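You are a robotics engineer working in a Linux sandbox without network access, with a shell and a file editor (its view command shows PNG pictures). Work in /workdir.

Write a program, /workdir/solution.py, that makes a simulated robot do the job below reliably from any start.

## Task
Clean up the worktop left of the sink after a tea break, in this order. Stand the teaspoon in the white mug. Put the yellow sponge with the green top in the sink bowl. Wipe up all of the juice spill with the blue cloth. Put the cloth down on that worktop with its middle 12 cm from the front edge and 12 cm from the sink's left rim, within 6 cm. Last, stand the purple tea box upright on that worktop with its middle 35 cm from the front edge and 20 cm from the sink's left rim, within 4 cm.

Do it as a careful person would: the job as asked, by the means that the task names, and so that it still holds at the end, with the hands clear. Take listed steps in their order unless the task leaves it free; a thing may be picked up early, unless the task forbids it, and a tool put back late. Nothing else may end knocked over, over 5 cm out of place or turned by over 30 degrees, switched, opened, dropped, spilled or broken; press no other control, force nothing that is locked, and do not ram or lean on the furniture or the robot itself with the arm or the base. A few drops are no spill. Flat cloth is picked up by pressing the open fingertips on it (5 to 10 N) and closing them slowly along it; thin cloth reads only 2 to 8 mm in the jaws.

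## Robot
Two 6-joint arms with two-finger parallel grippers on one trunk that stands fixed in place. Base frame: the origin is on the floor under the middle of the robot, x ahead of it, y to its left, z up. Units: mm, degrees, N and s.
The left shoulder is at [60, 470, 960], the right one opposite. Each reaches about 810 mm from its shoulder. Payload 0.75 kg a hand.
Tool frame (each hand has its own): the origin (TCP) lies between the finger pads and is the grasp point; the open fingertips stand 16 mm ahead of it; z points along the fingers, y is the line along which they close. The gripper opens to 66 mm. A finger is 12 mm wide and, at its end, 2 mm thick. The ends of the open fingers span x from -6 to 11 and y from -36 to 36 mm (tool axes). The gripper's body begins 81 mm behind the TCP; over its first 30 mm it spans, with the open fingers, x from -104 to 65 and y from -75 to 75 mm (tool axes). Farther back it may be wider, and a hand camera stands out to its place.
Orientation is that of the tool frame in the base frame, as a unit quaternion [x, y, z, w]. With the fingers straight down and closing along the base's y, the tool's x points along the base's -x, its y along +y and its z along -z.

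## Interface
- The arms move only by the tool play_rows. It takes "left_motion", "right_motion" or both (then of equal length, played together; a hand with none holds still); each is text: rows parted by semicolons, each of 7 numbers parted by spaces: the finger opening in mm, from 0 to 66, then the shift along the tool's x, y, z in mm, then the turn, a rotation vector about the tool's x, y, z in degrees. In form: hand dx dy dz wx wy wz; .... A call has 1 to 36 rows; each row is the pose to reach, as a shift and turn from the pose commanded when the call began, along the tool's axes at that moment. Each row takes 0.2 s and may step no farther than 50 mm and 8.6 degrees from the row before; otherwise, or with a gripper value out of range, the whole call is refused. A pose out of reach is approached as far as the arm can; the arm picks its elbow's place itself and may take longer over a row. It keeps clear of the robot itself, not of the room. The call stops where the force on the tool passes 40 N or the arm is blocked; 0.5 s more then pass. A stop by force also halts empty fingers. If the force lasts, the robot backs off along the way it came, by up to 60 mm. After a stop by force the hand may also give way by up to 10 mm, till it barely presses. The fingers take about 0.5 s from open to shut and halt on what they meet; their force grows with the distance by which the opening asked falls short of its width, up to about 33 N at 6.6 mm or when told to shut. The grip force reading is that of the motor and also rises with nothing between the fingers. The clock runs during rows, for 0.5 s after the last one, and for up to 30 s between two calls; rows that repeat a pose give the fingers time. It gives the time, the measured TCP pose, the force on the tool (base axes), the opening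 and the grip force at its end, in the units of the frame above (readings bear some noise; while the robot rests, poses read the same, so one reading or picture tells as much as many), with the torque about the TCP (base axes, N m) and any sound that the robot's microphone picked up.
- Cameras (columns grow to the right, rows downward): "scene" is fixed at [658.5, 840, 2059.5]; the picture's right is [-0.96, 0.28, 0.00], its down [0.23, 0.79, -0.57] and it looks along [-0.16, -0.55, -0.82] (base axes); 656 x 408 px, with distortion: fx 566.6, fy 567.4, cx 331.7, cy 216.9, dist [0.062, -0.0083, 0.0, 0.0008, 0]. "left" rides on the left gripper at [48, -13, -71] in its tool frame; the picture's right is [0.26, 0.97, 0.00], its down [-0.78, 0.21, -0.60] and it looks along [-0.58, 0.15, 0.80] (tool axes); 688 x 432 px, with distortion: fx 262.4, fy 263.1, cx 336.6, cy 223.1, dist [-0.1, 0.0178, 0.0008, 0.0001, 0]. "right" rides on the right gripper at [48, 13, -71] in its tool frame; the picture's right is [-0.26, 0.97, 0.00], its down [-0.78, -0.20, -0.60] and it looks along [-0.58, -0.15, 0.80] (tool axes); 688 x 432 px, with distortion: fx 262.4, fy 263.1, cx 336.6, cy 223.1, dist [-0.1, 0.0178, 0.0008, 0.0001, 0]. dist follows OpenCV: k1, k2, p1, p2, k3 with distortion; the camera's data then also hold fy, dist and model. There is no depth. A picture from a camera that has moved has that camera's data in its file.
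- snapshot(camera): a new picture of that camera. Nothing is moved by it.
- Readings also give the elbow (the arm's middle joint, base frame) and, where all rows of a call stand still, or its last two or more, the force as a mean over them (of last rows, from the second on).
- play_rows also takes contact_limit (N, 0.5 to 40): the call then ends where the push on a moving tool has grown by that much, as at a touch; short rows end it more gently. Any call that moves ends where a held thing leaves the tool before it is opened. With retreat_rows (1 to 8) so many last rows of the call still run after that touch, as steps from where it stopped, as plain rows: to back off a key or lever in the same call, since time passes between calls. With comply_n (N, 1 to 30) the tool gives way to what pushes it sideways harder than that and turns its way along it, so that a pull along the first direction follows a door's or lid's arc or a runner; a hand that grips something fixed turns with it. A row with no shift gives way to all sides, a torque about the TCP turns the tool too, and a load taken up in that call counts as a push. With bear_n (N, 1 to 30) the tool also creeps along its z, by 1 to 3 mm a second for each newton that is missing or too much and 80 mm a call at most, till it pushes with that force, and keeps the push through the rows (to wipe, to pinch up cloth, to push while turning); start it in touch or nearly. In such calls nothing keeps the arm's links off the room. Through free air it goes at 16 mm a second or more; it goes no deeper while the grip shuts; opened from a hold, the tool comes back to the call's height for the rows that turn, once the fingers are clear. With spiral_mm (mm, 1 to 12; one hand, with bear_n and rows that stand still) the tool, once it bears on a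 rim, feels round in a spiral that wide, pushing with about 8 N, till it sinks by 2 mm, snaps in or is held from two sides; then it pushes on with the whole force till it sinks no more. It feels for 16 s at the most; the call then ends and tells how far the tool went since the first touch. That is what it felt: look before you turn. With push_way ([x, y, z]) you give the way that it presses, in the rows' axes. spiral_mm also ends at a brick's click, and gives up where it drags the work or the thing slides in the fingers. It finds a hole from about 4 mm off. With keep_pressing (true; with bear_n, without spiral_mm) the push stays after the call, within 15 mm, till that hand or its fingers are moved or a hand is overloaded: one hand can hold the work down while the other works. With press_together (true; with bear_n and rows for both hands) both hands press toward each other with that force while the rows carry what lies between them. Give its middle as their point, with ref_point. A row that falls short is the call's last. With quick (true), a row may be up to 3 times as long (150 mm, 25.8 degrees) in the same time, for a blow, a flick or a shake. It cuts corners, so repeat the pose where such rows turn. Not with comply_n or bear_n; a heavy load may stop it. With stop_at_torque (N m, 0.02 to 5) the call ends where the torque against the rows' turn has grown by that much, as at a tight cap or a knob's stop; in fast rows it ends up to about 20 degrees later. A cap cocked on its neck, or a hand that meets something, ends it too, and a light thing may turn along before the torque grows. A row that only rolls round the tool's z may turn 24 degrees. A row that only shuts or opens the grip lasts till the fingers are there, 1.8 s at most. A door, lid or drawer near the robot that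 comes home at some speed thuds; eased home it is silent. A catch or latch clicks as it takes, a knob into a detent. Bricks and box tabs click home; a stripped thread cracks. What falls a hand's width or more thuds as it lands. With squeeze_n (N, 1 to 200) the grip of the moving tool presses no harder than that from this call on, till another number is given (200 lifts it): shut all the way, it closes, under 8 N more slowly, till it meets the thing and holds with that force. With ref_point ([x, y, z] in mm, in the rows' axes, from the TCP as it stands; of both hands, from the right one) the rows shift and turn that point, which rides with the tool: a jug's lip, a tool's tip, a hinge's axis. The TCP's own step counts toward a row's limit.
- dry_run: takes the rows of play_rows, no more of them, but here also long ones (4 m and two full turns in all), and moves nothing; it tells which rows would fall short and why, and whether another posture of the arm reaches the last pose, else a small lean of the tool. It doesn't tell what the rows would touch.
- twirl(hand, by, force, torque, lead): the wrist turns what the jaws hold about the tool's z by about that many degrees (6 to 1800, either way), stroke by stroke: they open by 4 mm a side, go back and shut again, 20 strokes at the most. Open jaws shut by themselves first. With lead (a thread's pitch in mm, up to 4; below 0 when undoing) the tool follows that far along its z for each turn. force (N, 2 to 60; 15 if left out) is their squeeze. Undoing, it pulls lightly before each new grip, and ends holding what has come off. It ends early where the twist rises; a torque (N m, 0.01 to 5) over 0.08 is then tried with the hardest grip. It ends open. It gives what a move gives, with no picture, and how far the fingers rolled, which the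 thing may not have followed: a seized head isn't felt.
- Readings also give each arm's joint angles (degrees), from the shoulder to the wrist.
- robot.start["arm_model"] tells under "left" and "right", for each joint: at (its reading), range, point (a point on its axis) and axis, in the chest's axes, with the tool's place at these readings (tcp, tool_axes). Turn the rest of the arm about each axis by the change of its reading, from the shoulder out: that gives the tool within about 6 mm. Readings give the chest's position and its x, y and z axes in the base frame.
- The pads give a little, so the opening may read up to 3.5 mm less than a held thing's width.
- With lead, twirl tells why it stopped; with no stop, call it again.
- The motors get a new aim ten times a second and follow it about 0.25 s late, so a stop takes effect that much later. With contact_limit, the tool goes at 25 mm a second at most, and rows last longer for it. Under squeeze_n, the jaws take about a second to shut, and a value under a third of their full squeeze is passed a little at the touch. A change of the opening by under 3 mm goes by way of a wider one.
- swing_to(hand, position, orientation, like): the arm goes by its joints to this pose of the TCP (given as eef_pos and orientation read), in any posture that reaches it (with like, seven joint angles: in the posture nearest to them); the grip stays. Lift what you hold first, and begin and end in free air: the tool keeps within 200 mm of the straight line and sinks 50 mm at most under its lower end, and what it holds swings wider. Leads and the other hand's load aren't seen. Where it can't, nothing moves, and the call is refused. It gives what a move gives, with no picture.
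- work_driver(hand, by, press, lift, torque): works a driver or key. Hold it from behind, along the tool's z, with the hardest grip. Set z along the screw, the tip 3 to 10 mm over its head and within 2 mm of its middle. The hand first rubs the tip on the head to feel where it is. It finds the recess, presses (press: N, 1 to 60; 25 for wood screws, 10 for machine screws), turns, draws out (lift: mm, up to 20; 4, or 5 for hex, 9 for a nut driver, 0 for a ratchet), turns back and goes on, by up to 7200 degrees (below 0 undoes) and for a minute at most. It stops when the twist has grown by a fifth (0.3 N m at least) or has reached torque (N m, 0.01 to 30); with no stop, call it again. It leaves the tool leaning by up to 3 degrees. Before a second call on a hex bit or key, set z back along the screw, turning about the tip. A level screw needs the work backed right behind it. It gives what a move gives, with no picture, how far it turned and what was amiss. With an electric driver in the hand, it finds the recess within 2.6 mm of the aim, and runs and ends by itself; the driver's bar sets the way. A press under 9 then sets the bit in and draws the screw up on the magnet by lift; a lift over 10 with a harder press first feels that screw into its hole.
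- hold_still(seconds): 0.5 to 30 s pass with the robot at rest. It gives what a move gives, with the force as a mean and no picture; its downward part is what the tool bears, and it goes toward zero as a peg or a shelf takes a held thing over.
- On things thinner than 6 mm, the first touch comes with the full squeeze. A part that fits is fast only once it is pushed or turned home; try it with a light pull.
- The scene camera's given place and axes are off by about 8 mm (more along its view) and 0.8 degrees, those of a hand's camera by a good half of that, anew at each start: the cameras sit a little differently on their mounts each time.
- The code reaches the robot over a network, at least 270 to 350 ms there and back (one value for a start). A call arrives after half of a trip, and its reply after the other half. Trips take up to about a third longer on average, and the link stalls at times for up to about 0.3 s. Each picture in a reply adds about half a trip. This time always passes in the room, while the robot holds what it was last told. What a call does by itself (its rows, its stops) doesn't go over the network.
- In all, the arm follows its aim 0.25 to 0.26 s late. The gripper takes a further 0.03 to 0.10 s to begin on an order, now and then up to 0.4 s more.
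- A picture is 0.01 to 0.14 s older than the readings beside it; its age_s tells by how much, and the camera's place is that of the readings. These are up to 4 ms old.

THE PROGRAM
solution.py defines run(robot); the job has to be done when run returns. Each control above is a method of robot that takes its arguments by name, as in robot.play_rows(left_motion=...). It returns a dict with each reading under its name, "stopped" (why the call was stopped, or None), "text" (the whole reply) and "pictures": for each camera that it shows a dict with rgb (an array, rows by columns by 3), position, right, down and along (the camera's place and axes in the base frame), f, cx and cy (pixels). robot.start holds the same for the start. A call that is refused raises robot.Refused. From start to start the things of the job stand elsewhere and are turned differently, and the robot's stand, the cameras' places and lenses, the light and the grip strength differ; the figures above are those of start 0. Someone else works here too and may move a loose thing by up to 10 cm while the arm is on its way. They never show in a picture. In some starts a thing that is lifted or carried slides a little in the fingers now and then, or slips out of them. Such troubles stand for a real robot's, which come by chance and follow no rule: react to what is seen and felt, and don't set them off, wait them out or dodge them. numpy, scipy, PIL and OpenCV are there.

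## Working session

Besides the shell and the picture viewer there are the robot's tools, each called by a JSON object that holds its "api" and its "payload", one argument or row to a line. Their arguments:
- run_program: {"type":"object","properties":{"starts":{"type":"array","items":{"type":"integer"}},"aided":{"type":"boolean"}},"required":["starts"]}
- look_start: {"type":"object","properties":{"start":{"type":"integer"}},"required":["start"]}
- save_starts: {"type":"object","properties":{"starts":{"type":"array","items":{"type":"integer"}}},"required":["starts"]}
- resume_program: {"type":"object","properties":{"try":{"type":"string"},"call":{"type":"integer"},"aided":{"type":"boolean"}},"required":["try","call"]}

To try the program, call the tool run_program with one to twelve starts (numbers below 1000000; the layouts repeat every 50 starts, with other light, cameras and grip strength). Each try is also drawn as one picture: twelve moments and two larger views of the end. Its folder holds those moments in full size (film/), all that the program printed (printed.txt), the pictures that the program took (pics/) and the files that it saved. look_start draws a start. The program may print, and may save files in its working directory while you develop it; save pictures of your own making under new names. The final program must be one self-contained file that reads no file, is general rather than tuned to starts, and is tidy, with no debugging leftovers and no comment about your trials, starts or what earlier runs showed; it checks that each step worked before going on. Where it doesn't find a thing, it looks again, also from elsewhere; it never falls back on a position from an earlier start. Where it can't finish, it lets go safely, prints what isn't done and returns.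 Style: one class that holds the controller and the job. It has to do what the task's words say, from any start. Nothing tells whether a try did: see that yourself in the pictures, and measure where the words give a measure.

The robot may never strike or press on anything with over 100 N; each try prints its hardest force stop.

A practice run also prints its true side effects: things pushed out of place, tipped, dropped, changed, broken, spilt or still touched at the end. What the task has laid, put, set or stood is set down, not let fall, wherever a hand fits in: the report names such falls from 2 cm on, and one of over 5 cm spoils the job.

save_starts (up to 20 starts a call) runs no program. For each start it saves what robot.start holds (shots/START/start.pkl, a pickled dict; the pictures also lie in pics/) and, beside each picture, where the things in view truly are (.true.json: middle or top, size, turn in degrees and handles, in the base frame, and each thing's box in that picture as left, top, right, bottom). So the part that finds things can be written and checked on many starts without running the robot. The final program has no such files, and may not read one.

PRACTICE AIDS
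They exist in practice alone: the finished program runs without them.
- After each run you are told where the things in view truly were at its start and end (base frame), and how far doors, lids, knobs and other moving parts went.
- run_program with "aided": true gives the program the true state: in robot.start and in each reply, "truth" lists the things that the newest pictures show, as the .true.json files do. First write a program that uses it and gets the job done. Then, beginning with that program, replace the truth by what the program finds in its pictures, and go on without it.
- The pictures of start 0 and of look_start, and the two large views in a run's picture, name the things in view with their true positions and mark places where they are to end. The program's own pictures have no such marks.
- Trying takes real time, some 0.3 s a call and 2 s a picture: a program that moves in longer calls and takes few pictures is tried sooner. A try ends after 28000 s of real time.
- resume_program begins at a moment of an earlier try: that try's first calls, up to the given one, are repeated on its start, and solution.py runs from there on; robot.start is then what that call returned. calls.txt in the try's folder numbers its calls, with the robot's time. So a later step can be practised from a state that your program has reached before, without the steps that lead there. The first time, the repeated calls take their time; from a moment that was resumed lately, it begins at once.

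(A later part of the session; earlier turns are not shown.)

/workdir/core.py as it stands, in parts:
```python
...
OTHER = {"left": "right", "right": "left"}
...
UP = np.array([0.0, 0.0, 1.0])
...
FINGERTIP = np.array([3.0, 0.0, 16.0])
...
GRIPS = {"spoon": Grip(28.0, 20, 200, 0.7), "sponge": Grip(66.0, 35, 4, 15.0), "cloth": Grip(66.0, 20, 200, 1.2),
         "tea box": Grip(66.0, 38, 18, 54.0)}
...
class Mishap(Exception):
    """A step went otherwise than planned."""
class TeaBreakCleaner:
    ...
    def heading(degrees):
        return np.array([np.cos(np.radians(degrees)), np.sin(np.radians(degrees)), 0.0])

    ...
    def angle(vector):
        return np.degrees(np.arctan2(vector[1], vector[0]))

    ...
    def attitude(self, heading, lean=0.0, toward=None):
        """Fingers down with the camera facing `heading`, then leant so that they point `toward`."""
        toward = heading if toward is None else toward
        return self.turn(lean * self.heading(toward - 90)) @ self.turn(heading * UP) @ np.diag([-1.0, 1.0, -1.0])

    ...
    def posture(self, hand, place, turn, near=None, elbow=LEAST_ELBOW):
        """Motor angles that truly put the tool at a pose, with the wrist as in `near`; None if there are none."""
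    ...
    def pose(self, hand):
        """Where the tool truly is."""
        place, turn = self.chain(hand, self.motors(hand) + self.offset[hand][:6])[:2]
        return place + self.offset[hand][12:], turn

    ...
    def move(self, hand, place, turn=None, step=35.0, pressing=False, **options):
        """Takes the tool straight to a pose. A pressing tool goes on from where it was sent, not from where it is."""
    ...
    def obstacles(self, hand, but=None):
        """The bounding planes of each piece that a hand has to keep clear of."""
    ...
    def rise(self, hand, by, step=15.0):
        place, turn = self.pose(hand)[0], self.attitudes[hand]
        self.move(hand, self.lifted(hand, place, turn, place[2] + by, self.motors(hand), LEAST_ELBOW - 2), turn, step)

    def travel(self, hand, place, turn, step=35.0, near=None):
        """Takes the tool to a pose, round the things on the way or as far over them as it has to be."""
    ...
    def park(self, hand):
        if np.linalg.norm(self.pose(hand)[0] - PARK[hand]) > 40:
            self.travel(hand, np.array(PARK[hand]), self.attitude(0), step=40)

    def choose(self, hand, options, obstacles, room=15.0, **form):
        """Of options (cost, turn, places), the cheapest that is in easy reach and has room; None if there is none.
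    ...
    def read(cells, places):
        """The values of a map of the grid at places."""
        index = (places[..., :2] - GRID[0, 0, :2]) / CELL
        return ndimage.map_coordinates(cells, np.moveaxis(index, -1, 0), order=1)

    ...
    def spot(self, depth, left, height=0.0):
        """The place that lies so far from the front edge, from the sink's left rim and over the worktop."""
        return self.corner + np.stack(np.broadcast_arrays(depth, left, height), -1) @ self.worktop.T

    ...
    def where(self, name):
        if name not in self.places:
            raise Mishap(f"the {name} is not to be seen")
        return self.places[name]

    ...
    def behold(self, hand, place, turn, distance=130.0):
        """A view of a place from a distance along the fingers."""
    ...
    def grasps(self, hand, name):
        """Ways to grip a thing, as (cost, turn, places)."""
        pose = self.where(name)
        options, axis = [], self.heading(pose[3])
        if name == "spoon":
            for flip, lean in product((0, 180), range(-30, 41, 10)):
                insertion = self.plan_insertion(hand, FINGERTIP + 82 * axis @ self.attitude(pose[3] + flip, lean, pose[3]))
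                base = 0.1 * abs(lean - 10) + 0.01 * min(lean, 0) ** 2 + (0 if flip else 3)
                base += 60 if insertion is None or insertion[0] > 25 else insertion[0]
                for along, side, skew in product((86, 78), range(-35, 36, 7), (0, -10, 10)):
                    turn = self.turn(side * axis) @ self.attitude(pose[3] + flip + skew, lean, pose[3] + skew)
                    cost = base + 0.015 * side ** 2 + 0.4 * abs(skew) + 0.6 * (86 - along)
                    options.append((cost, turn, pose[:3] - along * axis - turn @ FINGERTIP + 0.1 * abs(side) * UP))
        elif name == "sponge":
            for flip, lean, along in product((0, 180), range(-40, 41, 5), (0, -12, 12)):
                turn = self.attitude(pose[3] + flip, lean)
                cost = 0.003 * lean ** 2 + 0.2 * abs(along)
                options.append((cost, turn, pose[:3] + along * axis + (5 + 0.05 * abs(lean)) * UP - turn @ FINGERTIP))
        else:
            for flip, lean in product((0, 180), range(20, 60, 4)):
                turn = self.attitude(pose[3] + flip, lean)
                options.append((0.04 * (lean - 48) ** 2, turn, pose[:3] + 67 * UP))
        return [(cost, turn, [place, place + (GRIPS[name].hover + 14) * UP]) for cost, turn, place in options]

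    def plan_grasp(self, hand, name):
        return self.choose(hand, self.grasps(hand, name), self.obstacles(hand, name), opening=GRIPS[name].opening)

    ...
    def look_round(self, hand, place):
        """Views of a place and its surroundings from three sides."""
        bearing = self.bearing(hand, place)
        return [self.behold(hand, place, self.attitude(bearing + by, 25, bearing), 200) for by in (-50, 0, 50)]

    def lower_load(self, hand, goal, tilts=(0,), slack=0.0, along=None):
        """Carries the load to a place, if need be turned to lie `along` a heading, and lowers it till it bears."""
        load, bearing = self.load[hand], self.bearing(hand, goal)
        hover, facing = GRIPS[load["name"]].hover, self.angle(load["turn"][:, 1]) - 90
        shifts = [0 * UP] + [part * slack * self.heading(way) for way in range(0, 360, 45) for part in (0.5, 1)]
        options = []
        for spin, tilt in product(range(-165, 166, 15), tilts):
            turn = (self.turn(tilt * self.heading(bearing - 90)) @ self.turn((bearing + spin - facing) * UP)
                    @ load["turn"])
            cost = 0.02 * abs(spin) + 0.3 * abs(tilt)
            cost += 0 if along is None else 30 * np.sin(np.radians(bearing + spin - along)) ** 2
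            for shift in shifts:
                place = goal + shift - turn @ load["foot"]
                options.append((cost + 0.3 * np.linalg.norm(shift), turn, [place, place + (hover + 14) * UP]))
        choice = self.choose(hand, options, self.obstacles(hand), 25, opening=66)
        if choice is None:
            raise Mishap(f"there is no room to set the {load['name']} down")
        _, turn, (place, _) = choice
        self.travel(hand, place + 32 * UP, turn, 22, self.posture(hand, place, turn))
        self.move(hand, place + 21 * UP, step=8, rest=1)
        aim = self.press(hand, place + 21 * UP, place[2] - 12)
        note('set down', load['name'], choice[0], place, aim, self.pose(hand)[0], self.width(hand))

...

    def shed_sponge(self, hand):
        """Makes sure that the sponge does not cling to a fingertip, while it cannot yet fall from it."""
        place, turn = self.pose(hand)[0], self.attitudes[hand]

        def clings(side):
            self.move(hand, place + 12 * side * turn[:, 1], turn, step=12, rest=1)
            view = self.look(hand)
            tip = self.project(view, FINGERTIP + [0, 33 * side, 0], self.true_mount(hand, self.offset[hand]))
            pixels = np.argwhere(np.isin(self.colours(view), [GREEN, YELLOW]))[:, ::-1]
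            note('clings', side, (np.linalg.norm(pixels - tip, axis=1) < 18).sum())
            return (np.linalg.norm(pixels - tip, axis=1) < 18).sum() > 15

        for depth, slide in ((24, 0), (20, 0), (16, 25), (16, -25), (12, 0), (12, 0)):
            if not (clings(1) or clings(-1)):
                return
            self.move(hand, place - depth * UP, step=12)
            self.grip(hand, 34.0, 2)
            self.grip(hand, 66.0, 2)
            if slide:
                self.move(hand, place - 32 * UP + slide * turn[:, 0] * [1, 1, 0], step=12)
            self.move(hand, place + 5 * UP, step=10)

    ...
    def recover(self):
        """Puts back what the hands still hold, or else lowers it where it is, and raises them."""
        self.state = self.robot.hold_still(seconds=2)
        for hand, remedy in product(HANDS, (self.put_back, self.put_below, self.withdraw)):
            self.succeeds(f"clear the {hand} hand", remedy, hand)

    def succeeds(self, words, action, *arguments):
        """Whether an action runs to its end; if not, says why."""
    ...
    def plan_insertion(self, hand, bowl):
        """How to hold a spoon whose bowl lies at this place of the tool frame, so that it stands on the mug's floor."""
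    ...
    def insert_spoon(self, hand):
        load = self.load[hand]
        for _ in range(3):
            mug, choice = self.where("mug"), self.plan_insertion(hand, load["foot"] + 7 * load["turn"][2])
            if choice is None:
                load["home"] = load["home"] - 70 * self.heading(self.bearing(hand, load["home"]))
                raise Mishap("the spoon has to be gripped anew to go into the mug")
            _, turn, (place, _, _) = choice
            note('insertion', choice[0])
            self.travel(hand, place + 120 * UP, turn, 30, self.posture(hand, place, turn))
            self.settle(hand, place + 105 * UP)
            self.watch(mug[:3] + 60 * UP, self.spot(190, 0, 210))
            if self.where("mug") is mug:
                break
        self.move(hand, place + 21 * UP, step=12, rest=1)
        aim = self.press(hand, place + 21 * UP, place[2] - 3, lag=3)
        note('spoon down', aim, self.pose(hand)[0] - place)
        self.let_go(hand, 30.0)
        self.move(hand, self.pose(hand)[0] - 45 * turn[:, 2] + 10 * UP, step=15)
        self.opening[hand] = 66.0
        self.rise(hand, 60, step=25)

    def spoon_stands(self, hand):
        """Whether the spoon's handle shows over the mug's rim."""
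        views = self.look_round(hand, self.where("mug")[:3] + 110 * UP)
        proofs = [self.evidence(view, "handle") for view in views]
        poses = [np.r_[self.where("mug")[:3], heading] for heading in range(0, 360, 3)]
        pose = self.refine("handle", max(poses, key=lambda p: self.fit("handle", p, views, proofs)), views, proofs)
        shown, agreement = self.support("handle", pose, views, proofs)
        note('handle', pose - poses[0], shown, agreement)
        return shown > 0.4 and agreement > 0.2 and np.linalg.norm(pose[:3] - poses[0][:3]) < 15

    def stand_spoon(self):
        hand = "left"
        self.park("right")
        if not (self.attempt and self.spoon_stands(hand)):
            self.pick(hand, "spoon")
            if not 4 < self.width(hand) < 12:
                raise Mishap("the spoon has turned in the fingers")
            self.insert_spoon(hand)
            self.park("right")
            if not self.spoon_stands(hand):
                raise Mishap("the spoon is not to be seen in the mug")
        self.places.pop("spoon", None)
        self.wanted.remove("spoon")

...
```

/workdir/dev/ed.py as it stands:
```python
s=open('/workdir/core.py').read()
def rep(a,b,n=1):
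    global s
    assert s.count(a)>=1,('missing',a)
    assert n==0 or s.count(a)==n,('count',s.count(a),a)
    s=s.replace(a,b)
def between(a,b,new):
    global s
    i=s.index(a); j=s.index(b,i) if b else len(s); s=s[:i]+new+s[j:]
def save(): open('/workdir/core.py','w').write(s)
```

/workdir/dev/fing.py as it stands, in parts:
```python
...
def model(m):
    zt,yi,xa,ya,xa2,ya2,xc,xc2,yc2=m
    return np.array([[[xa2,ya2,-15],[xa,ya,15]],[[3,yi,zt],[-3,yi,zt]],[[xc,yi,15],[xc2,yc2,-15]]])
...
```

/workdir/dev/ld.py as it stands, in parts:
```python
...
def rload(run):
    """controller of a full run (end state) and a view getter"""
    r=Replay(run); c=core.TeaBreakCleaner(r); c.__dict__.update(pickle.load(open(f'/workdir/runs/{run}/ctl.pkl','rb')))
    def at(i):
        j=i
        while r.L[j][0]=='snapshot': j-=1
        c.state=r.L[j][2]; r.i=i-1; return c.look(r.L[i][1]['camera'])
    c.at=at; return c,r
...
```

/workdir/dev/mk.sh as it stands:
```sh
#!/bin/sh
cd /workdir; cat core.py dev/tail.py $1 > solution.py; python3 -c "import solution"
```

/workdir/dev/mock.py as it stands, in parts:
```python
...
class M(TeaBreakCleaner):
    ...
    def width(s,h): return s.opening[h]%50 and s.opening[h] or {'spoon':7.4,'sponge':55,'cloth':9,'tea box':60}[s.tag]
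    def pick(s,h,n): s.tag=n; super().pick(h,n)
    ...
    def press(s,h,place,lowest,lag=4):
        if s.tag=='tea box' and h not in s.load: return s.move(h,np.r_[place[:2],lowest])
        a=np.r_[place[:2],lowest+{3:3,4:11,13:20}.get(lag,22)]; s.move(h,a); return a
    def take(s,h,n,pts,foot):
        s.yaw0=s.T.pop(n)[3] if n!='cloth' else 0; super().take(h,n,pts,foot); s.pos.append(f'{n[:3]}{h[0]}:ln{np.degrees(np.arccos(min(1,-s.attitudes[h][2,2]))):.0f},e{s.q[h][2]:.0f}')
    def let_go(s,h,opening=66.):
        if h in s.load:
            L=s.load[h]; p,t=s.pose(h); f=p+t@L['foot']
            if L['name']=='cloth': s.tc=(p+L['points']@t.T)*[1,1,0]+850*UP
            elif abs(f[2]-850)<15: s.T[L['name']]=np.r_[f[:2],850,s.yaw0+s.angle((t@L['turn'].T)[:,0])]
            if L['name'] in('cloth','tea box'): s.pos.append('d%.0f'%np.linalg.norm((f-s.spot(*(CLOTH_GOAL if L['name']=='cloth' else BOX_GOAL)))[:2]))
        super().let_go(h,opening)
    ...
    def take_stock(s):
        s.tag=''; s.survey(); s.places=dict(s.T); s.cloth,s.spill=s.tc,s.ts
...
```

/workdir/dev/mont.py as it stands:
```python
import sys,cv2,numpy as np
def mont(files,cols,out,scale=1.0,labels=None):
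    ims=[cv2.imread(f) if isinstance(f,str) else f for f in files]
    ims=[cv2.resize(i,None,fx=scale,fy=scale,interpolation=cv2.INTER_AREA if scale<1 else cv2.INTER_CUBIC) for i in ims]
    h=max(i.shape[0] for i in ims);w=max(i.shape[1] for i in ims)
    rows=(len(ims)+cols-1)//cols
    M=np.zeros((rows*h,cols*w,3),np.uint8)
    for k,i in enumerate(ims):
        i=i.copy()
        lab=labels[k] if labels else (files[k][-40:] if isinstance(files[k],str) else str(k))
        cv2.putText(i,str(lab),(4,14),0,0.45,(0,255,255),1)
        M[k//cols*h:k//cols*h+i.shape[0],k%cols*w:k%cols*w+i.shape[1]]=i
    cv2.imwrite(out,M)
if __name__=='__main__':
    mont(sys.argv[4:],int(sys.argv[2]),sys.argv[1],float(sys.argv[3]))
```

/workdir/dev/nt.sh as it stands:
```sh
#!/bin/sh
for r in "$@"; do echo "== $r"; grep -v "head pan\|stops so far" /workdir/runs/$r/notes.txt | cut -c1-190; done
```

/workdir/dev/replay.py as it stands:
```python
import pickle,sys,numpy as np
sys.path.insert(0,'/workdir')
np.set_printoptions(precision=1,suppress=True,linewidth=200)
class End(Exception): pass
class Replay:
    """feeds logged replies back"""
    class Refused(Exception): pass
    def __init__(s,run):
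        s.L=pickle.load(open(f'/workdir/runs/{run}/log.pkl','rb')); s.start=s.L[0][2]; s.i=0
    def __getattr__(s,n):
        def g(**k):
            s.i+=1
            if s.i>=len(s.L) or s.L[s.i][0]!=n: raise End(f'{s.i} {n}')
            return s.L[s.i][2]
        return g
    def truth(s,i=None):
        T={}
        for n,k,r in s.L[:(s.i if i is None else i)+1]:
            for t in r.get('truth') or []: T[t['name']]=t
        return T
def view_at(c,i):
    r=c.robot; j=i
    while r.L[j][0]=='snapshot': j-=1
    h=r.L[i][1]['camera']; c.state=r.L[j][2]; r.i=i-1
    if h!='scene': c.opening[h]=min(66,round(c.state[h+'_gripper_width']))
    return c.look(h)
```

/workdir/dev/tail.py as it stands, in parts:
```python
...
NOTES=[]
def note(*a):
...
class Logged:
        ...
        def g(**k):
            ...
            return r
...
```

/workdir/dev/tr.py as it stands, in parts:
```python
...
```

View /workdir/v/a.jpg

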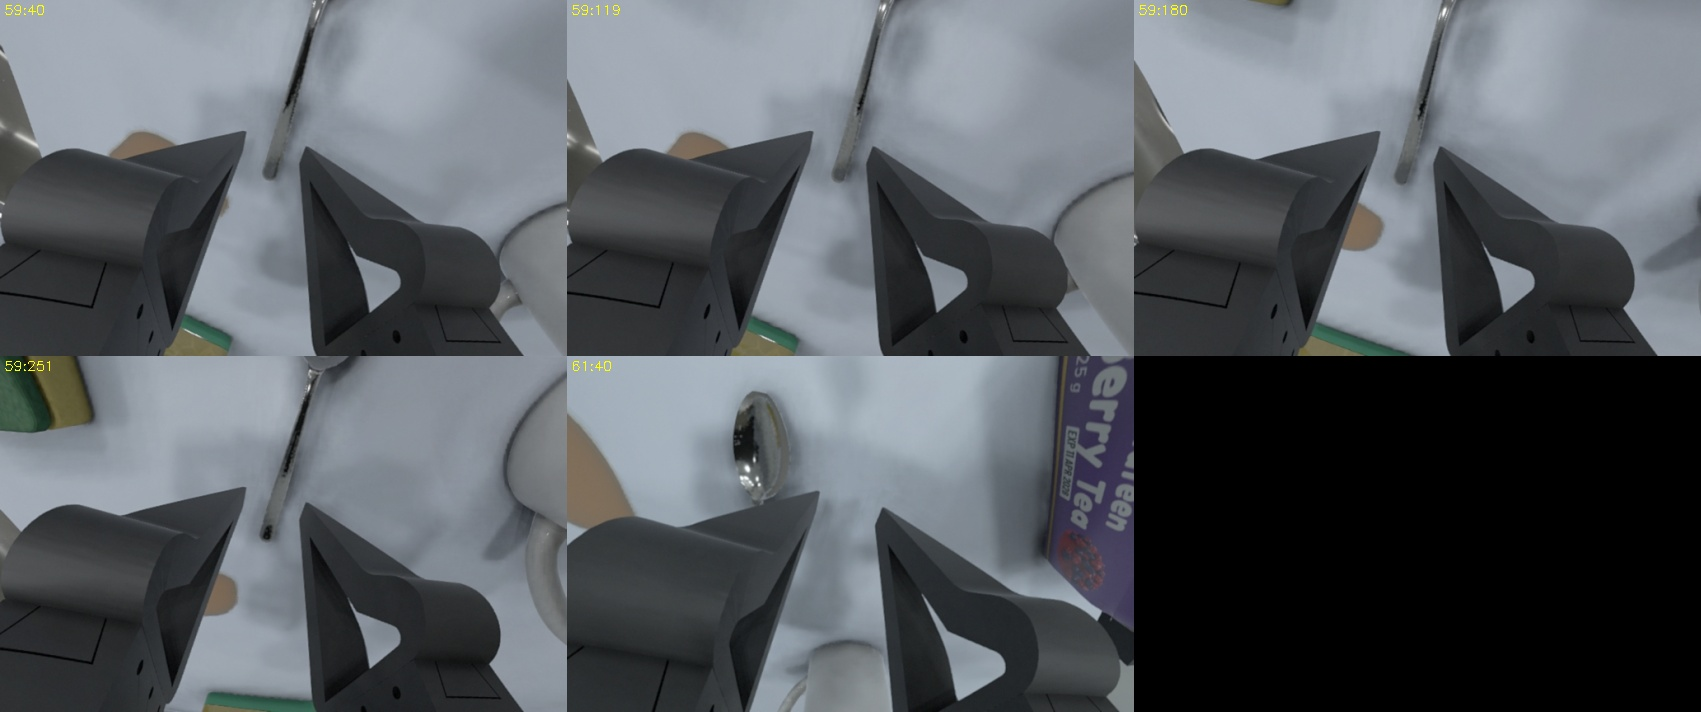

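```bash
cd /workdir/dev && cat > sg.py <<'EOF'
from ld import *
for d in sorted(sum([glob.glob('/workdir/runs/%s_*'%a) for a in sys.argv[1:]],[])):
    run=os.path.basename(d)
    try: N=open(d+'/notes.txt').read().split('\n')
    except: continue
    I=[int(l.split()[0]) for l in N if 'spoon gripped' in l]
    if not I: continue
    c,r=rload(run)
    def tr(i):
        while i>=0:
            for t in r.L[i][2].get('truth') or []:
                if t['name']=='teaspoon': return t
            i-=1
    for i in I:
        c.state=r.L[i][2]; p,R=c.pose('left'); t0=tr(i-4); t1=tr(i+1); ax=c.heading(t0['yaw']); lat=c.heading(t0['yaw']+90)
        print(run,i,'lean %3.0f side %3.0f flip %d'%(np.degrees(np.arcsin(R[:,2]@ax)),np.degrees(np.arcsin(R[:,2]@lat)),R[:,0]@ax>0),'reach %.0f'%np.hypot(p[0]-60,p[1]-470),'w',r.L[i][2]['left_gripper_width'],r.L[i+1][2]['left_gripper_width'],'tilt',t0.get('tilt'),t1.get('tilt'))
print(t0)
EOF
python3 sg.py 013 014 018 019 021
```

```text
013_start0 44 lean -10 side   1 flip 1 reach 476 w 7.8 7.8 tilt 0 2
014_start1 42 lean   0 side  -0 flip 1 reach 481 w 7.4 7.4 tilt 0 3
014_start2 43 lean  10 side  10 flip 1 reach 543 w 0.0 63.1 tilt 0 0
014_start2 90 lean -10 side  -0 flip 1 reach 533 w 7.3 7.3 tilt 0 2
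014_start3 45 lean  -0 side  -0 flip 1 reach 529 w 7.3 7.3 tilt 0 3
014_start3 94 lean  -0 side   0 flip 1 reach 566 w 7.9 7.9 tilt 13 9
014_start4 44 lean   0 side   0 flip 1 reach 478 w 7.2 7.2 tilt 0 7
014_start5 43 lean  -1 side   0 flip 1 reach 558 w 7.6 7.6 tilt 0 8
014_start6 58 lean  10 side   1 flip 1 reach 587 w 2.2 0.0 tilt 18 18
014_start6 105 lean  11 side   0 flip 1 reach 585 w 7.1 7.1 tilt 18 18
018_start1 63 lean   0 side   6 flip 1 reach 484 w 7.6 7.3 tilt 0 2
018_start19 51 lean  41 side   0 flip 1 reach 534 w 7.9 7.4 tilt 0 1
018_start5 50 lean   0 side   0 flip 1 reach 552 w 7.3 7.3 tilt 0 3
018_start7 48 lean  -0 side  -1 flip 1 reach 558 w 7.7 7.7 tilt 0 4
019_start0 51 lean -10 side   1 flip 1 reach 476 w 7.2 7.2 tilt 0 1
019_start1 52 lean   1 side   7 flip 1 reach 488 w 7.1 7.3 tilt 0 6
019_start12 50 lean  21 side   7 flip 1 reach 610 w 7.1 7.1 tilt 0 2
019_start16 50 lean  31 side   0 flip 1 reach 480 w 7.8 7.8 tilt 0 2
019_start18 51 lean   0 side  15 flip 1 reach 615 w 7.3 1.4 tilt 0 73
019_start18 116 lean -10 side   8 flip 1 reach 595 w 6.9 6.9 tilt 18 8
019_start3 51 lean  -0 side  -0 flip 1 reach 526 w 7.3 7.2 tilt 0 9
019_start6 51 lean  10 side   1 flip 1 reach 527 w 7.3 7.3 tilt 0 1
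019_start8 48 lean  -0 side   0 flip 1 reach 563 w 7.1 7.1 tilt 0 2
019_start8 111 lean  10 side  14 flip 1 reach 530 w 7.9 7.9 tilt 176 176
021_start5 51 lean  -0 side  -0 flip 1 reach 551 w 7.2 7.3 tilt 0 5
021_start52 51 lean  -0 side  -0 flip 1 reach 540 w 7.3 7.3 tilt 0 11
021_start54 52 lean   0 side  -0 flip 1 reach 479 w 7.4 7.4 tilt 0 1
021_start59 51 lean  -0 side  14 flip 1 reach 592 w 1.6 1.6 tilt 0 73
021_start59 127 lean  -1 side  14 flip 1 reach 578 w 0.0 0.0 tilt 13 13
021_start59 190 lean  -1 side  14 flip 1 reach 591 w 1.2 1.2 tilt 13 72
021_start59 261 lean  -0 side   7 flip 1 reach 570 w 7.0 7.0 tilt 5 6
021_start60 51 lean  10 side  -0 flip 0 reach 485 w 7.4 7.4 tilt 0 1
021_start61 58 lean  10 side   1 flip 0 reach 563 w 7.2 7.2 tilt 13 13
021_start63 53 lean  -0 side   0 flip 1 reach 501 w 7.3 7.3 tilt 0 1
021_start64 51 lean  10 side   1 flip 1 reach 487 w 7.8 7.7 tilt 0 1
{'name': 'teaspoon', 'centre': [480.0, 276.0, 857.0], 'size': [140.0, 29.0, 14.0], 'yaw': -147.0, 'tilt': 0, 'foot_top_z': [850.0, 864.0], 'handles': [[496.0, 287.0, 857.0]]}
```

```bash
cd /workdir && cat > /tmp/p3.py <<'EOF'
import sys; sys.path.insert(0,'/workdir/dev')
from ed import *
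between('''            for flip, lean in product((0, 180), range(-30, 41, 10)):''','''        elif name == "sponge":
            for flip''','''            for flip, lean in product((0, 180), range(-30, 41, 10)):
                bowl = FINGERTIP + 82 * axis @ self.attitude(pose[3] + flip, lean, pose[3])
                insertion = self.plan_insertion(hand, bowl)
                base = 0.1 * abs(lean - 10) + 0.01 * min(lean, 0) ** 2 + (0 if flip else 3)
                base += 60 if insertion is None or insertion[0] > 25 else insertion[0]
                # Skewed fingers turn the spoon into line, but fingers that lean sideways may roll it onto its edge.
                for along, side, skew in product((86, 78), range(-30, 31, 6), range(-30, 31, 10)):
                    turn = self.turn(side * axis) @ self.attitude(pose[3] + flip + skew, lean, pose[3] + skew)
                    cost = base + 0.15 * side ** 2 + 0.01 * skew ** 2 + 0.1 * abs(skew) + 0.6 * (86 - along)
                    options.append((cost, turn, pose[:3] - along * axis - turn @ FINGERTIP + 0.1 * abs(side) * UP))
''')
rep('''        pose = self.where(name)
        self.take(hand, name,''','''        pose = self.where(name)
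        if name == "spoon":
            skew = (self.angle(self.attitudes[hand][:, 1]) - pose[3]) % 180 - 90
            tip = place + self.attitudes[hand] @ FINGERTIP
            pose = np.r_[tip + self.turn(skew * UP) @ (pose[:3] - tip), pose[3] + skew]
        self.take(hand, name,''')
between('    def lower_load(self','    def shed_sponge(','''    def plan_release(self, hand, goal, tilts=(0,), slack=0.0, along=None):
        """The turn and place of the tool that leave the load at a goal, and the way out for the open fingers."""
        load, bearing = self.load[hand], self.bearing(hand, goal)
        hover, facing = (GRIPS[load["name"]].hover + 14) * UP, self.angle(load["turn"][:, 1]) - 90
        shifts = [part * slack * self.heading(way) for way in range(0, 360, 45) for part in (0.5, 1)]
        shifts = [0 * UP] + [shift for shift in shifts if (goal + shift - self.corner) @ self.worktop[:, 0] > 70]
        options = []
        for spin, tilt in product(range(-165, 166, 15), tilts):
            turn = (self.turn(tilt * self.heading(bearing - 90)) @ self.turn((bearing + spin - facing) * UP)
                    @ load["turn"])
            cost = 0.02 * abs(spin) + 0.3 * abs(tilt)
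            cost += 0 if along is None else 30 * np.sin(np.radians(bearing + spin - along)) ** 2
            # Fingertips that rise along the sponge catch on its top edge, so they leave past one of its ends.
            exits = {"sponge": [by * self.heading(bearing + spin) + 6 * UP for by in (-80, 80)],
                     "cloth": [10 * UP - 30 * turn[:, 2]]}.get(load["name"], [3 * UP])
            for shift, way in product(shifts, exits):
                place = goal + shift - turn @ load["foot"]
                options.append((cost + 0.3 * np.linalg.norm(shift), turn, [place, place + way, place + hover]))
        choice = self.choose(hand, options, self.obstacles(hand), 25, opening=66)
        if choice is None:
            raise Mishap(f"there is no room to set the {load['name']} down")
        _, turn, (place, beyond, _) = choice
        note('release', choice[0], place, beyond - place)
        return turn, place, beyond - place

    def set_down(self, hand, goal, **choices):
        """Carries the load to a place, lowers it till it bears and takes the hand away from it."""
        name = self.load[hand]["name"]
        turn, place, way_out = self.plan_release(hand, goal, **choices)
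        self.travel(hand, place + 32 * UP, turn, 22, self.posture(hand, place, turn))
        self.move(hand, place + 21 * UP, step=8, rest=1)
        aim = self.press(hand, place + 21 * UP, place[2] - 12)
        if aim is not None:
            # A touch that comes early may be no more than the joints' friction.
            self.press(hand, aim, place[2] + 8)
        note('set down', name, place, aim, self.pose(hand)[0], self.width(hand))
        self.let_go(hand)
        self.move(hand, self.pose(hand)[0] + way_out, step=10)
        self.rise(hand, 50, step=10)
        if name == "sponge":
            self.shed_sponge(hand)

''')
rep('''        views = self.look_round(hand, self.where("mug")[:3] + 110 * UP)
''','''        rim = self.where("mug")[:3] + 110 * UP
        bearing, views = self.bearing(hand, rim), self.look_round(hand, rim)
        views.append(self.behold(hand, rim + 70 * self.heading(bearing), self.attitude(bearing + 130, 45, bearing), 90))
''')
save()
EOF
python3 /tmp/p3.py; cat dev/e_sponge.py | head -50; cat dev/e_box.py; python3 -c "
import pickle; s=pickle.load(open('/workdir/shots/0/start.pkl','rb')); print(s['arm_model']['left']['range'])"
```

```text
def experiment(c,r):
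    c.take_stock(); c.park('left'); h='right'; rng=np.random.default_rng(int(c.corner[0]*1000))
    def sp():
        t=r.truth['sponge']; return np.r_[t['centre'],t['top_z']]
    def hooked(): return sp()[3]>886
    g0=c.grasps; ap=c.approach; OUT=[]
    for n in range(16):
        off=[0,-1.2,1.2,-0.6][n%4]; sq=[4,8][n//4%2]; tip=[0,6][n//8%2]
        GRIPS['sponge']=Grip(66.0,35-tip,sq,15.0); c.approach=lambda h,nm: ap(h,nm)+off*c.attitudes[h][:,1]
        c.grasps=lambda nm,p:[(a,b,[x+tip*UP for x in d]) for a,b,d in g0(nm,p)]
        c.pick(h,'sponge'); w=c.width(h)
        if w<35: print('rolled',off,tip); break
        c.lower_load(h,np.array([355,-25.,850])+rng.uniform(-8,8,3)*[1,1,0],slack=30,along=50+rng.uniform(-30,30)); c.let_go(h); place,turn=c.pose(h)[0],c.attitudes[h]; s0=sp()
        ax=turn[:,0]*[1,1,0]; ax/=np.linalg.norm(ax)
        c.rise(h,52-tip,10); c.look(h); o='%d off %s sq %d tip %d ln %.0f w %.0f: %s'%(len(LOG),off,sq,tip,np.degrees(np.arcsin(turn[2,0])),w,sp()-s0 if hooked() else 'free')
        for k in rng.permutation(5):
            if not hooked(): break
            low=place+(16-tip)*UP; c.move(h,low,turn,step=8,rest=1)
            if k==0: c.move(h,low+50*ax,step=10); place=place+50*ax*(0)
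            if k==1: pass
            if k==2: c.move(h,low,c.turn(40*UP)@turn); c.move(h,low,c.turn(-40*UP)@turn); c.move(h,low,turn)
            if k==3: c.move(h,low+22*UP); [c.move(h,low+22*UP+a*turn[:,1],step=45) for a in(20,-20,20,-20,0)]
            if k==4: c.move(h,low+22*UP); [c.grip(h,a,1) for a in(30,66,30,66)]
            c.rise(h,place[2]+54-tip-c.pose(h)[0][2],10); c.look(h); o+=' u%d:%s'%(k,'H' if hooked() else 'ok')
        print(o); note(o)
        if hooked(): break
        c.places['sponge']=np.r_[sp()[:2],850,c.angle(ax)]

def experiment(c,r):
    c.take_stock(); c.park('right'); h='left'; g=np.random.default_rng(1)
    for k in range(3):
        try:
            P=c.places['tea box']; turn=c.plan_grasp(h,'tea box')[1]; hd=c.angle(turn[:,1])-90; F=[P]
            for lean,d in ((25,115),(-8,115),(5,80)):
                F.append(c.locate('tea box',[c.behold(h,P[:3]+77*UP,c.attitude(hd,lean),d)],P))
            T0=dict(r.truth['tea box']); n=len(LOG); c.pick(h,'tea box'); F.append(np.r_[c.load[h]['home'],hd]); T1=r.truth['tea box']; p,R=c.pose(h); y=R[:,1]
            want=np.array(T0['centre'])@y+(p-T1['centre'])@y
            print('lat',' '.join('%.1f/%.0f'%(f[:3]@y-want,(f[3]-T0['yaw']+90)%180-90) if f is not None else 'None' for f in F),'calls',len(LOG)-n,'tilt',T1.get('tilt'),'dz %.0f'%(p[2]-T1['centre'][2]),c.width(h))
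            home=c.load[h]['home']; c.set_down(h,home+[6,0,0],along=hd+g.uniform(-25,25),slack=5)
            c.places['tea box']=np.r_[c.pose(h)[0][:2],850,c.angle(c.attitudes[h][:,1])-90]
        except Mishap as e: print(e); c.recover(); c.take_stock()
[[-175.0, 175.0], [-104.0, 70.0], [0.0, 0.0], [2.0, 178.0], [-175.0, 175.0], [-105.0, 126.0], [-175.0, 175.0]]
```

```bash
cd /workdir && cat > /tmp/p4.py <<'EOF'
import sys; sys.path.insert(0,'/workdir/dev')
from ed import *
rep('''        if aim is not None:
            # A touch that comes early may be no more than the joints' friction.
            self.press(hand, aim, place[2] + 8)
''','''        if self.pose(hand)[0][2] > place[2] + 10:
            # A touch that comes this early may be no more than the joints' friction.
            self.press(hand, aim, place[2] - 12)
''')
rep('''                load["home"] = load["home"] - 70 * self.heading(self.bearing(hand, load["home"]))
''','')
rep('''            self.pick(hand, "spoon")
''','''            self.pick(hand, "spoon")
            home = self.load[hand]["home"]
            beyond = np.linalg.norm((home - self.model[hand]["point"][0])[:2]) - 450
            self.load[hand]["home"] = home - np.clip(beyond, -30, 90) * self.heading(self.bearing(hand, home))
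''')
save()
EOF
python3 /tmp/p4.py; cat > dev/e_sp2.py <<'EOF'

def experiment(c,r):
    c.take_stock(); g=np.random.default_rng(int(c.corner[0]*1000))
    for c.attempt in range(3):
        if c.succeeds('spoon',c.stand_spoon): break
        c.recover(); c.take_stock()
    c.attempt=0; O=[]
    for k in range(7):
        try:
            h='right' if c.plan_grasp('right','sponge') else 'left'; c.park(OTHER[h]); n=len(NOTES)
            c.pick(h,'sponge'); w=c.width(h); home=c.load[h]['home']
            goal=c.spot(85,0)*[1,0,1]+[0,30,0]+g.uniform(-6,6,3)*[1,1,0]
            t,p,_=c.plan_release(h,goal,slack=20,along=c.bearing('right',goal)); f=p+t@c.load[h]['foot']
            c.set_down(h,goal,slack=20,along=c.bearing('right',goal))
            c.places['sponge']=np.r_[f[:2],850,c.angle(t[:,1])-90]
            O.append('%s w%.0f:%d'%(h[0],w,sum(int(l.split()[-1])>15 for l in NOTES[n:] if 'clings' in l)))
            if w<36: break
        except Mishap as e: print(e); c.recover(); c.attempt=1; c.take_stock(); c.attempt=0
    print(O)
EOF
sh dev/mk.sh dev/e_sp2.py; cd dev; (python3 mock.py 0 9 > /tmp/m1.txt 2>&1 &); python3 mock.py 10 19 > /tmp/m2.txt 2>&1; sleep 10; cat /tmp/m1.txt /tmp/m2.txt
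```

```text
0  spol:ln10,e82 spor:ln10,e55 clol:ln45,e54 d0 teal:ln48,e72 d0   9s
1  spol:ln0,e82 spol:ln0,e58 spor:ln20,e61 clol:ln45,e64 d0 teal:ln48,e132 d0   7s
2  spol:ln0,e60 spor:ln25,e55 clol:ln45,e54 d0 teal:ln48,e61 d0   7s
3  spol:ln0,e62 spor:ln30,e60 clol:ln45,e54 d0 teal:ln48,e79 d16   8s
4  spol:ln0,e82 spor:ln10,e62 clol:ln45,e53 d0 teal:ln44,e134 d0   7s
5  spol:ln0,e58 spor:ln0,e65 clol:ln45,e48 d15 teal:ln44,e130 d0 {'folded@insert_sp<stand_spo': -152, 'folded@rise<insert_sp<stand_spo': -152}  8s
6  spol:ln10,e72 spor:ln40,e52 clol:ln45,e64 d0 teal:ln48,e139 d0   10s
7  spol:ln0,e54 spor:ln40,e50 clol:ln45,e54 d0 teal:ln48,e116 d0 {'hit tea box@wipe_spil': -5}  7s
8  spol:ln0,e47 spol:ln0,e73 spor:ln25,e58 clol:ln45,e54 d0 teal:ln48,e130 d8 {'elbow@clings<shed_spon<set_down<sink_spon': 34}  8s
9  spol:ln10,e49 spor:ln15,e56 clol:ln45,e53 d0 teal:ln48,e125 d0   6s
10  spol:ln10,e92 spor:ln10,e57 clol:ln45,e65 d0 teal:ln48,e130 d0   8s
11  spol:ln0,e68 spor:ln5,e55 clol:ln45,e48 d0 teal:ln48,e128 d0   7s
12  spol:ln20,e49 spol:ln0,e67 spor:ln15,e55 clol:ln45,e48 d0 teal:ln48,e123 d0   7s
13  spol:ln0,e77 spor:ln10,e59 clol:ln45,e48 d0 teal:ln48,e80 d0   8s
14  spol:ln0,e81 spor:ln15,e55 clol:ln45,e64 d0 teal:ln48,e138 d0   6s
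15  spol:ln10,e69 spor:ln10,e61 clol:ln45,e53 d0 teal:ln48,e127 d0   7s
16  spol:ln10,e76 spor:ln10,e56 clol:ln45,e53 d0 teal:ln48,e90 d0   8s
17  spol:ln6,e50 spor:ln10,e48 clol:ln45,e53 d0 teal:ln48,e73 d0   9s
18  spol:ln13,e44 spor:ln10,e55 clol:ln45,e48 d0 teal:ln48,e132 d0   8s
19  spol:ln40,e77 spor:ln20,e54 clol:ln45,e48 d30 teal:ln48,e92 d0 {'top@press<pick<pick<stand_spo': 6, 'top@pick<pick<stand_spo': 3, 'top@rise<pick<pick<stand_spo': 3}  9s
```

{"api": "run_program", "payload": {
  "starts": [109,68,62,117,102,104],
  "aided": true
}}

```text
start 109: the program ran to its end; ended at 247 s after 146 calls; force stops 0; side effects: none; picture: runs/022_start109/film.png
truly, at the start (base frame, mm): teaspoon middle [484.0, 105.0, 857.0], turned -174.0 degrees; mug white top [501.0, 291.0, 857.0], turned -20.0 degrees; sponge middle [423.0, 5.0, 866.0]; sink bowl top [625.0, -317.0, 712.0], turned -90.0 degrees; blue cloth middle [344.0, -203.0, 856.0], its own corners [[295.0, -90.0, 851.0], [297.0, -108.0, 860.0], [311.0, -93.0, 857.0], [309.0, -98.0, 855.0]], 27% lying open; tea box middle [340.0, 170.0, 889.0], turned -90.0 degrees; sink plug middle [580.0, 830.0, 873.0], turned -90.0 degrees; dish brush middle [585.0, 1015.0, 870.0], turned -85.0 degrees
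truly, at the end (base frame, mm): teaspoon middle [525.0, 282.0, 923.0], turned 165.0 degrees; mug white top [501.0, 291.0, 857.0], turned -20.0 degrees; sponge middle [367.0, 33.0, 883.0]; blue cloth middle [344.0, -203.0, 856.0], its own corners [[295.0, -90.0, 851.0], [297.0, -108.0, 860.0], [311.0, -93.0, 857.0], [309.0, -98.0, 855.0]], 27% lying open; left worktop top [638.0, 530.0, 850.0], turned -90.0 degrees; tea box middle [340.0, 170.0, 889.0], turned -90.0 degrees; mug middle [518.0, 285.0, 897.0], turned -20.0 degrees
['r w56:0', 'r w26:0']

start 68: the program ran to its end; ended at 436 s after 244 calls; force stops 0; side effects: none; picture: runs/022_start68/film.png
truly, at the start (base frame, mm): teaspoon middle [574.0, 157.0, 857.0], turned -139.0 degrees; mug white top [590.0, 337.0, 857.0], turned -90.0 degrees; sponge middle [351.0, 20.0, 866.0]; sink bowl top [625.0, -317.0, 712.0], turned -90.0 degrees; blue cloth middle [344.0, -203.0, 856.0], its own corners [[295.0, -90.0, 851.0], [297.0, -108.0, 860.0], [311.0, -93.0, 857.0], [309.0, -98.0, 855.0]], 27% lying open; tea box middle [357.0, 180.0, 889.0], turned -67.0 degrees; mug middle [590.0, 319.0, 897.0], turned -90.0 degrees
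truly, at the end (base frame, mm): teaspoon middle [615.0, 331.0, 923.0], turned 167.0 degrees; mug white top [590.0, 337.0, 857.0], turned -90.0 degrees; sponge middle [367.0, 41.0, 883.0]; sink bowl top [625.0, -317.0, 712.0], turned -90.0 degrees; blue cloth middle [344.0, -203.0, 856.0], its own corners [[295.0, -90.0, 851.0], [297.0, -108.0, 860.0], [311.0, -93.0, 857.0], [309.0, -98.0, 855.0]], 27% lying open; left worktop top [638.0, 530.0, 850.0], turned -90.0 degrees; tea box middle [357.0, 180.0, 889.0], turned -67.0 degrees; mug middle [590.0, 319.0, 897.0], turned -90.0 degrees
spoon: the spoon has turned in the fingers
['r w56:0', 'r w56:0', 'r w26:0']

start 62: the program ran to its end; ended at 483 s after 286 calls; force stops 0; side effects: none; picture: runs/022_start62/film.png
truly, at the start (base frame, mm): teaspoon middle [514.0, 14.0, 857.0], turned -90.0 degrees; mug white top [602.0, 270.0, 857.0], turned -61.0 degrees; sponge middle [388.0, 64.0, 866.0]; sink bowl top [625.0, -317.0, 712.0], turned -90.0 degrees; blue cloth middle [344.0, -203.0, 856.0], its own corners [[295.0, -90.0, 851.0], [297.0, -108.0, 860.0], [311.0, -93.0, 857.0], [309.0, -98.0, 855.0]], 27% lying open; left worktop top [638.0, 530.0, 850.0], turned -90.0 degrees; tea box middle [383.0, 176.0, 889.0], turned 174.0 degrees; mug middle [611.0, 254.0, 897.0], turned -61.0 degrees
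truly, at the end (base frame, mm): teaspoon middle [624.0, 263.0, 922.0], turned 155.0 degrees; mug white top [602.0, 270.0, 857.0], turned -61.0 degrees; sponge middle [374.0, 24.0, 866.0]; sink bowl top [625.0, -317.0, 712.0], turned -90.0 degrees; blue cloth middle [344.0, -203.0, 856.0], its own corners [[295.0, -90.0, 851.0], [297.0, -108.0, 860.0], [311.0, -93.0, 857.0], [309.0, -98.0, 855.0]], 27% lying open; left worktop top [638.0, 530.0, 850.0], turned -90.0 degrees; tea box middle [383.0, 176.0, 889.0], turned 174.0 degrees; mug middle [611.0, 254.0, 897.0], turned -61.0 degrees
['l w57:0', 'l w56:0', 'l w54:0', 'l w56:0', 'l w56:0', 'l w56:0', 'l w56:0']

start 117: the program ran to its end; ended at 343 s after 191 calls; force stops 0; side effects: none; picture: runs/022_start117/film.png
truly, at the start (base frame, mm): teaspoon middle [468.0, 104.0, 857.0], turned -173.0 degrees; mug white top [451.0, 408.0, 857.0], turned 168.0 degrees; sponge middle [389.0, -10.0, 866.0]; sink bowl top [625.0, -317.0, 712.0], turned -90.0 degrees; blue cloth middle [344.0, -203.0, 856.0], its own corners [[295.0, -90.0, 851.0], [297.0, -108.0, 860.0], [311.0, -93.0, 857.0], [309.0, -98.0, 855.0]], 27% lying open; tea box middle [329.0, 147.0, 889.0], turned -109.0 degrees; mug middle [434.0, 412.0, 897.0], turned 168.0 degrees
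truly, at the end (base frame, mm): teaspoon middle [462.0, 392.0, 919.0], turned 124.0 degrees; mug white top [451.0, 408.0, 857.0], turned 168.0 degrees; sponge middle [381.0, 42.0, 883.0]; sink bowl top [625.0, -317.0, 712.0], turned -90.0 degrees; blue cloth middle [344.0, -203.0, 856.0], its own corners [[295.0, -90.0, 851.0], [297.0, -108.0, 860.0], [311.0, -93.0, 857.0], [309.0, -98.0, 855.0]], 27% lying open; left worktop top [638.0, 530.0, 850.0], turned -90.0 degrees; tea box middle [327.0, 149.0, 889.0], turned -111.0 degrees; mug middle [434.0, 412.0, 897.0], turned 168.0 degrees
the sponge has left its place
['r w42:0', 'r w26:0']

start 102: the program ran to its end; ended at 647 s after 368 calls; force stops 0; side effects: sponge is still touched; sponge was dropped, not set down; sponge was let fall 75 cm into its place; picture: runs/022_start102/film.png
truly, at the start (base frame, mm): teaspoon middle [544.0, 225.0, 857.0], turned 60.0 degrees; mug white top [685.0, 361.0, 857.0], turned 76.0 degrees; sponge middle [421.0, 62.0, 866.0]; sink bowl top [676.0, -267.0, 712.0], turned -90.0 degrees; blue cloth middle [394.0, -153.0, 856.0], its own corners [[345.0, -40.0, 851.0], [347.0, -58.0, 860.0], [361.0, -43.0, 857.0], [359.0, -48.0, 855.0]], 27% lying open; tea box middle [423.0, 228.0, 889.0], turned 95.0 degrees
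truly, at the end (base frame, mm): teaspoon middle [704.0, 357.0, 920.0], turned 170.0 degrees; sponge middle [192.0, 32.0, 79.0]; sink bowl top [676.0, -267.0, 712.0], turned -90.0 degrees; blue cloth middle [394.0, -153.0, 856.0], its own corners [[345.0, -40.0, 851.0], [347.0, -58.0, 860.0], [361.0, -43.0, 857.0], [359.0, -48.0, 855.0]], 27% lying open; left worktop top [688.0, 580.0, 850.0], turned -90.0 degrees; tea box middle [423.0, 228.0, 889.0], turned 95.0 degrees; mug middle [689.0, 378.0, 897.0], turned 76.0 degrees
the fingers have missed the sponge
the sponge is not to be seen
the sponge is not to be seen
the sponge is not to be seen
the sponge is not to be seen
['r w53:0', 'r w52:2']

start 104: the program ran to its end; ended at 341 s after 196 calls; force stops 0; side effects: none; picture: runs/022_start104/film.png
truly, at the start (base frame, mm): teaspoon middle [490.0, 187.0, 857.0], turned 6.0 degrees; mug white top [534.0, 318.0, 857.0], turned -65.0 degrees; sponge middle [382.0, 2.0, 866.0]; sink bowl top [625.0, -317.0, 712.0], turned -90.0 degrees; blue cloth middle [344.0, -203.0, 856.0], its own corners [[295.0, -90.0, 851.0], [297.0, -108.0, 860.0], [311.0, -93.0, 857.0], [309.0, -98.0, 855.0]], 27% lying open; left worktop top [638.0, 530.0, 850.0], turned -90.0 degrees; tea box middle [327.0, 175.0, 889.0], turned -68.0 degrees; mug middle [542.0, 302.0, 897.0], turned -65.0 degrees
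truly, at the end (base frame, mm): teaspoon middle [553.0, 311.0, 920.0], turned 167.0 degrees; mug white top [534.0, 318.0, 857.0], turned -65.0 degrees; sponge middle [351.0, 36.0, 883.0]; blue cloth middle [344.0, -203.0, 856.0], its own corners [[295.0, -90.0, 851.0], [297.0, -108.0, 860.0], [311.0, -93.0, 857.0], [309.0, -98.0, 855.0]], 27% lying open; left worktop top [638.0, 530.0, 850.0], turned -90.0 degrees; tea box middle [327.0, 175.0, 889.0], turned -68.0 degrees; mug middle [542.0, 302.0, 897.0], turned -65.0 degrees
['r w56:0', 'r w56:0', 'r w56:0', 'r w25:0']
```

```bash
cd /workdir/dev; python3 sg.py 022 | grep -v name; grep -h "handle\|insertion" ../runs/022_*/notes.txt
```

```text
022_start102 51 lean   0 side  -0 flip 1 reach 539 w 7.1 7.1 tilt 0 1
022_start104 53 lean   0 side  -0 flip 1 reach 480 w 7.1 7.0 tilt 0 10
022_start109 60 lean  -1 side   0 flip 1 reach 554 w 7.1 7.1 tilt 18 14
022_start117 50 lean  -0 side   6 flip 1 reach 575 w 6.8 6.8 tilt 0 1
022_start62 50 lean  31 side   1 flip 1 reach 611 w 7.4 7.4 tilt 0 1
022_start68 50 lean  -9 side  12 flip 1 reach 620 w 1.3 1.3 tilt 0 96
022_start68 134 lean  -1 side  -0 flip 1 reach 561 w 7.0 7.0 tilt 5 5
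52 insertion 4.76
79 handle [  1.3  -1.3   0.  349. ] 1.00 1.00
54 insertion 4.64
83 handle [  2.4  -0.7   0.  343. ] 1.00 1.00
61 insertion 1.87
88 handle [  4.8  -1.5   0.  342. ] 0.88 0.99
51 insertion 7.45
78 handle [  2.5  -3.8   0.  304.5] 1.00 1.00
51 insertion 1.42
79 handle [  1.9  -0.7   0.  337.5] 1.00 1.00
116 handle [  0.5   0.    0.  180. ] 0.00 0.00
135 insertion 3.30
162 handle [  1.   -0.2   0.  346. ] 1.00 1.00
```

```bash
cd /workdir/dev; sh nt.sh 022_start102 | tail -n +8 | cut -c1-150; a=$(grep 'set down sponge' ../runs/022_start102/notes.txt | sed -n 2p | cut -d' ' -f1); python3 tr.py 022_start102 $((a-2)) $((a+42)) | cut -c1-110
```

```text
79 handle [  1.3  -1.3   0.  349. ] 1.00 1.00
86 sponge found [413.9  61.2 850.   59. ] closer [ 0.   0.   0.  -0.5] 0.99 shift [-0.  0.  0.]
89 sponge gripped [-1.  -0.3  2.4] 57.50
90 release 31.00 [402.9  35.9 870.3] [-78.8 -13.7   6. ]
90 release 31.00 [402.9  35.9 870.3] [-78.8 -13.7   6. ]
102 set down sponge [402.9  35.9 870.3] [402.9  35.9 861.3] [403.2  38.3 869.9] 53.10
107 clings 1 0
109 clings -1 0
115 sponge found [394.7  33.8 850.   10. ] closer [ 0.  0.  0. -2.] 0.99 shift [-0.   0.1  0. ]
118 sponge gripped [-1.9 -1.5  0.4] 52.20
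119 release 27.52 [406.9  36.9 872.5] [-78.9 -13.4   6. ]
119 release 27.52 [406.9  36.9 872.5] [-78.9 -13.4   6. ]
131 set down sponge [406.9  36.9 872.5] [406.9  36.9 863.5] [408.1  38.2 869.2] 49.20
136 clings 1 354
138 t 242.20 ['stopped in row 2 (right hand): the held thing left the tool; the commanded pose is now the measured one']
143 clings 1 354
145 t 253.10 ['stopped in row 2 (right hand): the held thing left the tool; the commanded pose is now the measured one']
146 t 254.70 ['stopped in row 3 (right hand): the held thing left the tool; the commanded pose is now the measured one']
151 clings 1 0
153 clings -1 0
161 sponge found [328.3  25.1 850.   10. ] closer [ 0.5  0.1  0.  -0.5] 0.99 shift [-0.5 -0.   0.1]
164 t 284.10 ['heard: thud']
164 sponge gripped [-0.5 -0.5  3. ] 0.00
129 r 2 409 38 873 ln 26 F 2 6 7 w 52.2    | sponge 420 39 878 0 0
130 r 2 408 38 869 ln 26 F 4 8 7 w 51.7    | sponge 420 39 876 0 0
131 r 2 408 38 869 ln 26 F -12 -20 4 w 49.2   
132 r 2 409 37 869 ln 26 F -5 -8 10 w 64.9   
133 r 10 331 23 869 ln 25 F 10 24 -2 w 65.9    | sponge 343 25 875 0 0
134 r 6 328 23 916 ln 24 F 1 1 -7 w 65.9    | sponge 339 25 921 0 0
135 r 4 327 34 919 ln 26 F -6 -23 -3 w 65.9    | sponge 338 36 924 0 0
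137 r 4 327 24 891 ln 25 F 9 24 -1 w 65.9    | sponge 339 26 896 0 0
138 r 2 328 24 891 ln 25 F 2 5 1 w 31.3  STOP  | sponge 340 25 898 0 0
139 r 3 328 23 890 ln 25 F 5 15 -0 w 35.5    | sponge 340 24 896 0 0
140 r 2 328 23 891 ln 25 F 5 15 -3 w 65.9    | sponge 338 24 874 0 0
141 r 5 328 22 917 ln 25 F 1 1 -6 w 65.9    | sponge 338 23 901 0 0
142 r 4 324 35 918 ln 25 F -8 -23 -3 w 65.9    | sponge 334 36 901 0 0
144 r 4 328 25 896 ln 25 F 9 23 -2 w 65.9    | sponge 338 26 879 0 0
145 r 2 329 23 896 ln 26 F -2 -3 -2 w 32.4  STOP  | sponge 339 23 875 0 0
146 r 3 328 23 895 ln 25 F -1 -4 0 w 35.9  STOP 
147 r 4 329 23 895 ln 25 F 6 19 -1 w 34.4   
148 r 2 328 23 895 ln 25 F 7 20 -1 w 65.8    | sponge 337 25 867 0 0
149 r 4 328 22 917 ln 25 F -0 -4 -9 w 65.7   
150 r 4 324 36 918 ln 25 F -8 -23 -4 w 65.7   
152 r 5 330 11 915 ln 25 F 9 24 -1 w 65.7   
154 r 4 340 25 958 ln 30 F -8 -23 -5 w 65.7   
156 r 4 298 16 976 ln 11 F -11 -25 -7 w 65.7   
158 r 4 328 25 921 ln 10 F -11 -23 -3 w 65.7   
159 r 4 329 25 911 ln 10 F -6 -14 0 w 65.7   
160 r 3 328 26 906 ln 10 F 14 28 1 w 65.7   
162 r 3 327 25 905 ln 10 F -12 -24 -4 w 65.7   
163 r 8 330 26 873 ln 10 F 2 6 5 w 65.7    | sponge 305 15 866 0 0
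164 r 6 330 25 869 ln 10 F 0 1 3 w 0.0    | sponge 192 32 79 0 0
165 r 1 329 24 869 ln 10 F -7 -14 0 w 0.0   
166 l 2 266 478 1129 ln 1 F -0 -0 -0 w 66.1   
167 l 2 270 478 1127 ln 0 F -10 1 -12 w 66.1   
168 l 2 270 477 1128 ln 0 F 8 -2 4 w 66.1   
169 r 2 330 25 868 ln 10 F 2 4 3 w 65.8   
170 r 5 330 25 928 ln 10 F -2 -4 -8 w 65.9   
171 r 7 319 9 1021 ln 10 F -1 -4 -9 w 65.9   
172 r 11 311 -330 1142 ln 1 F 11 8 9 w 65.9   
```

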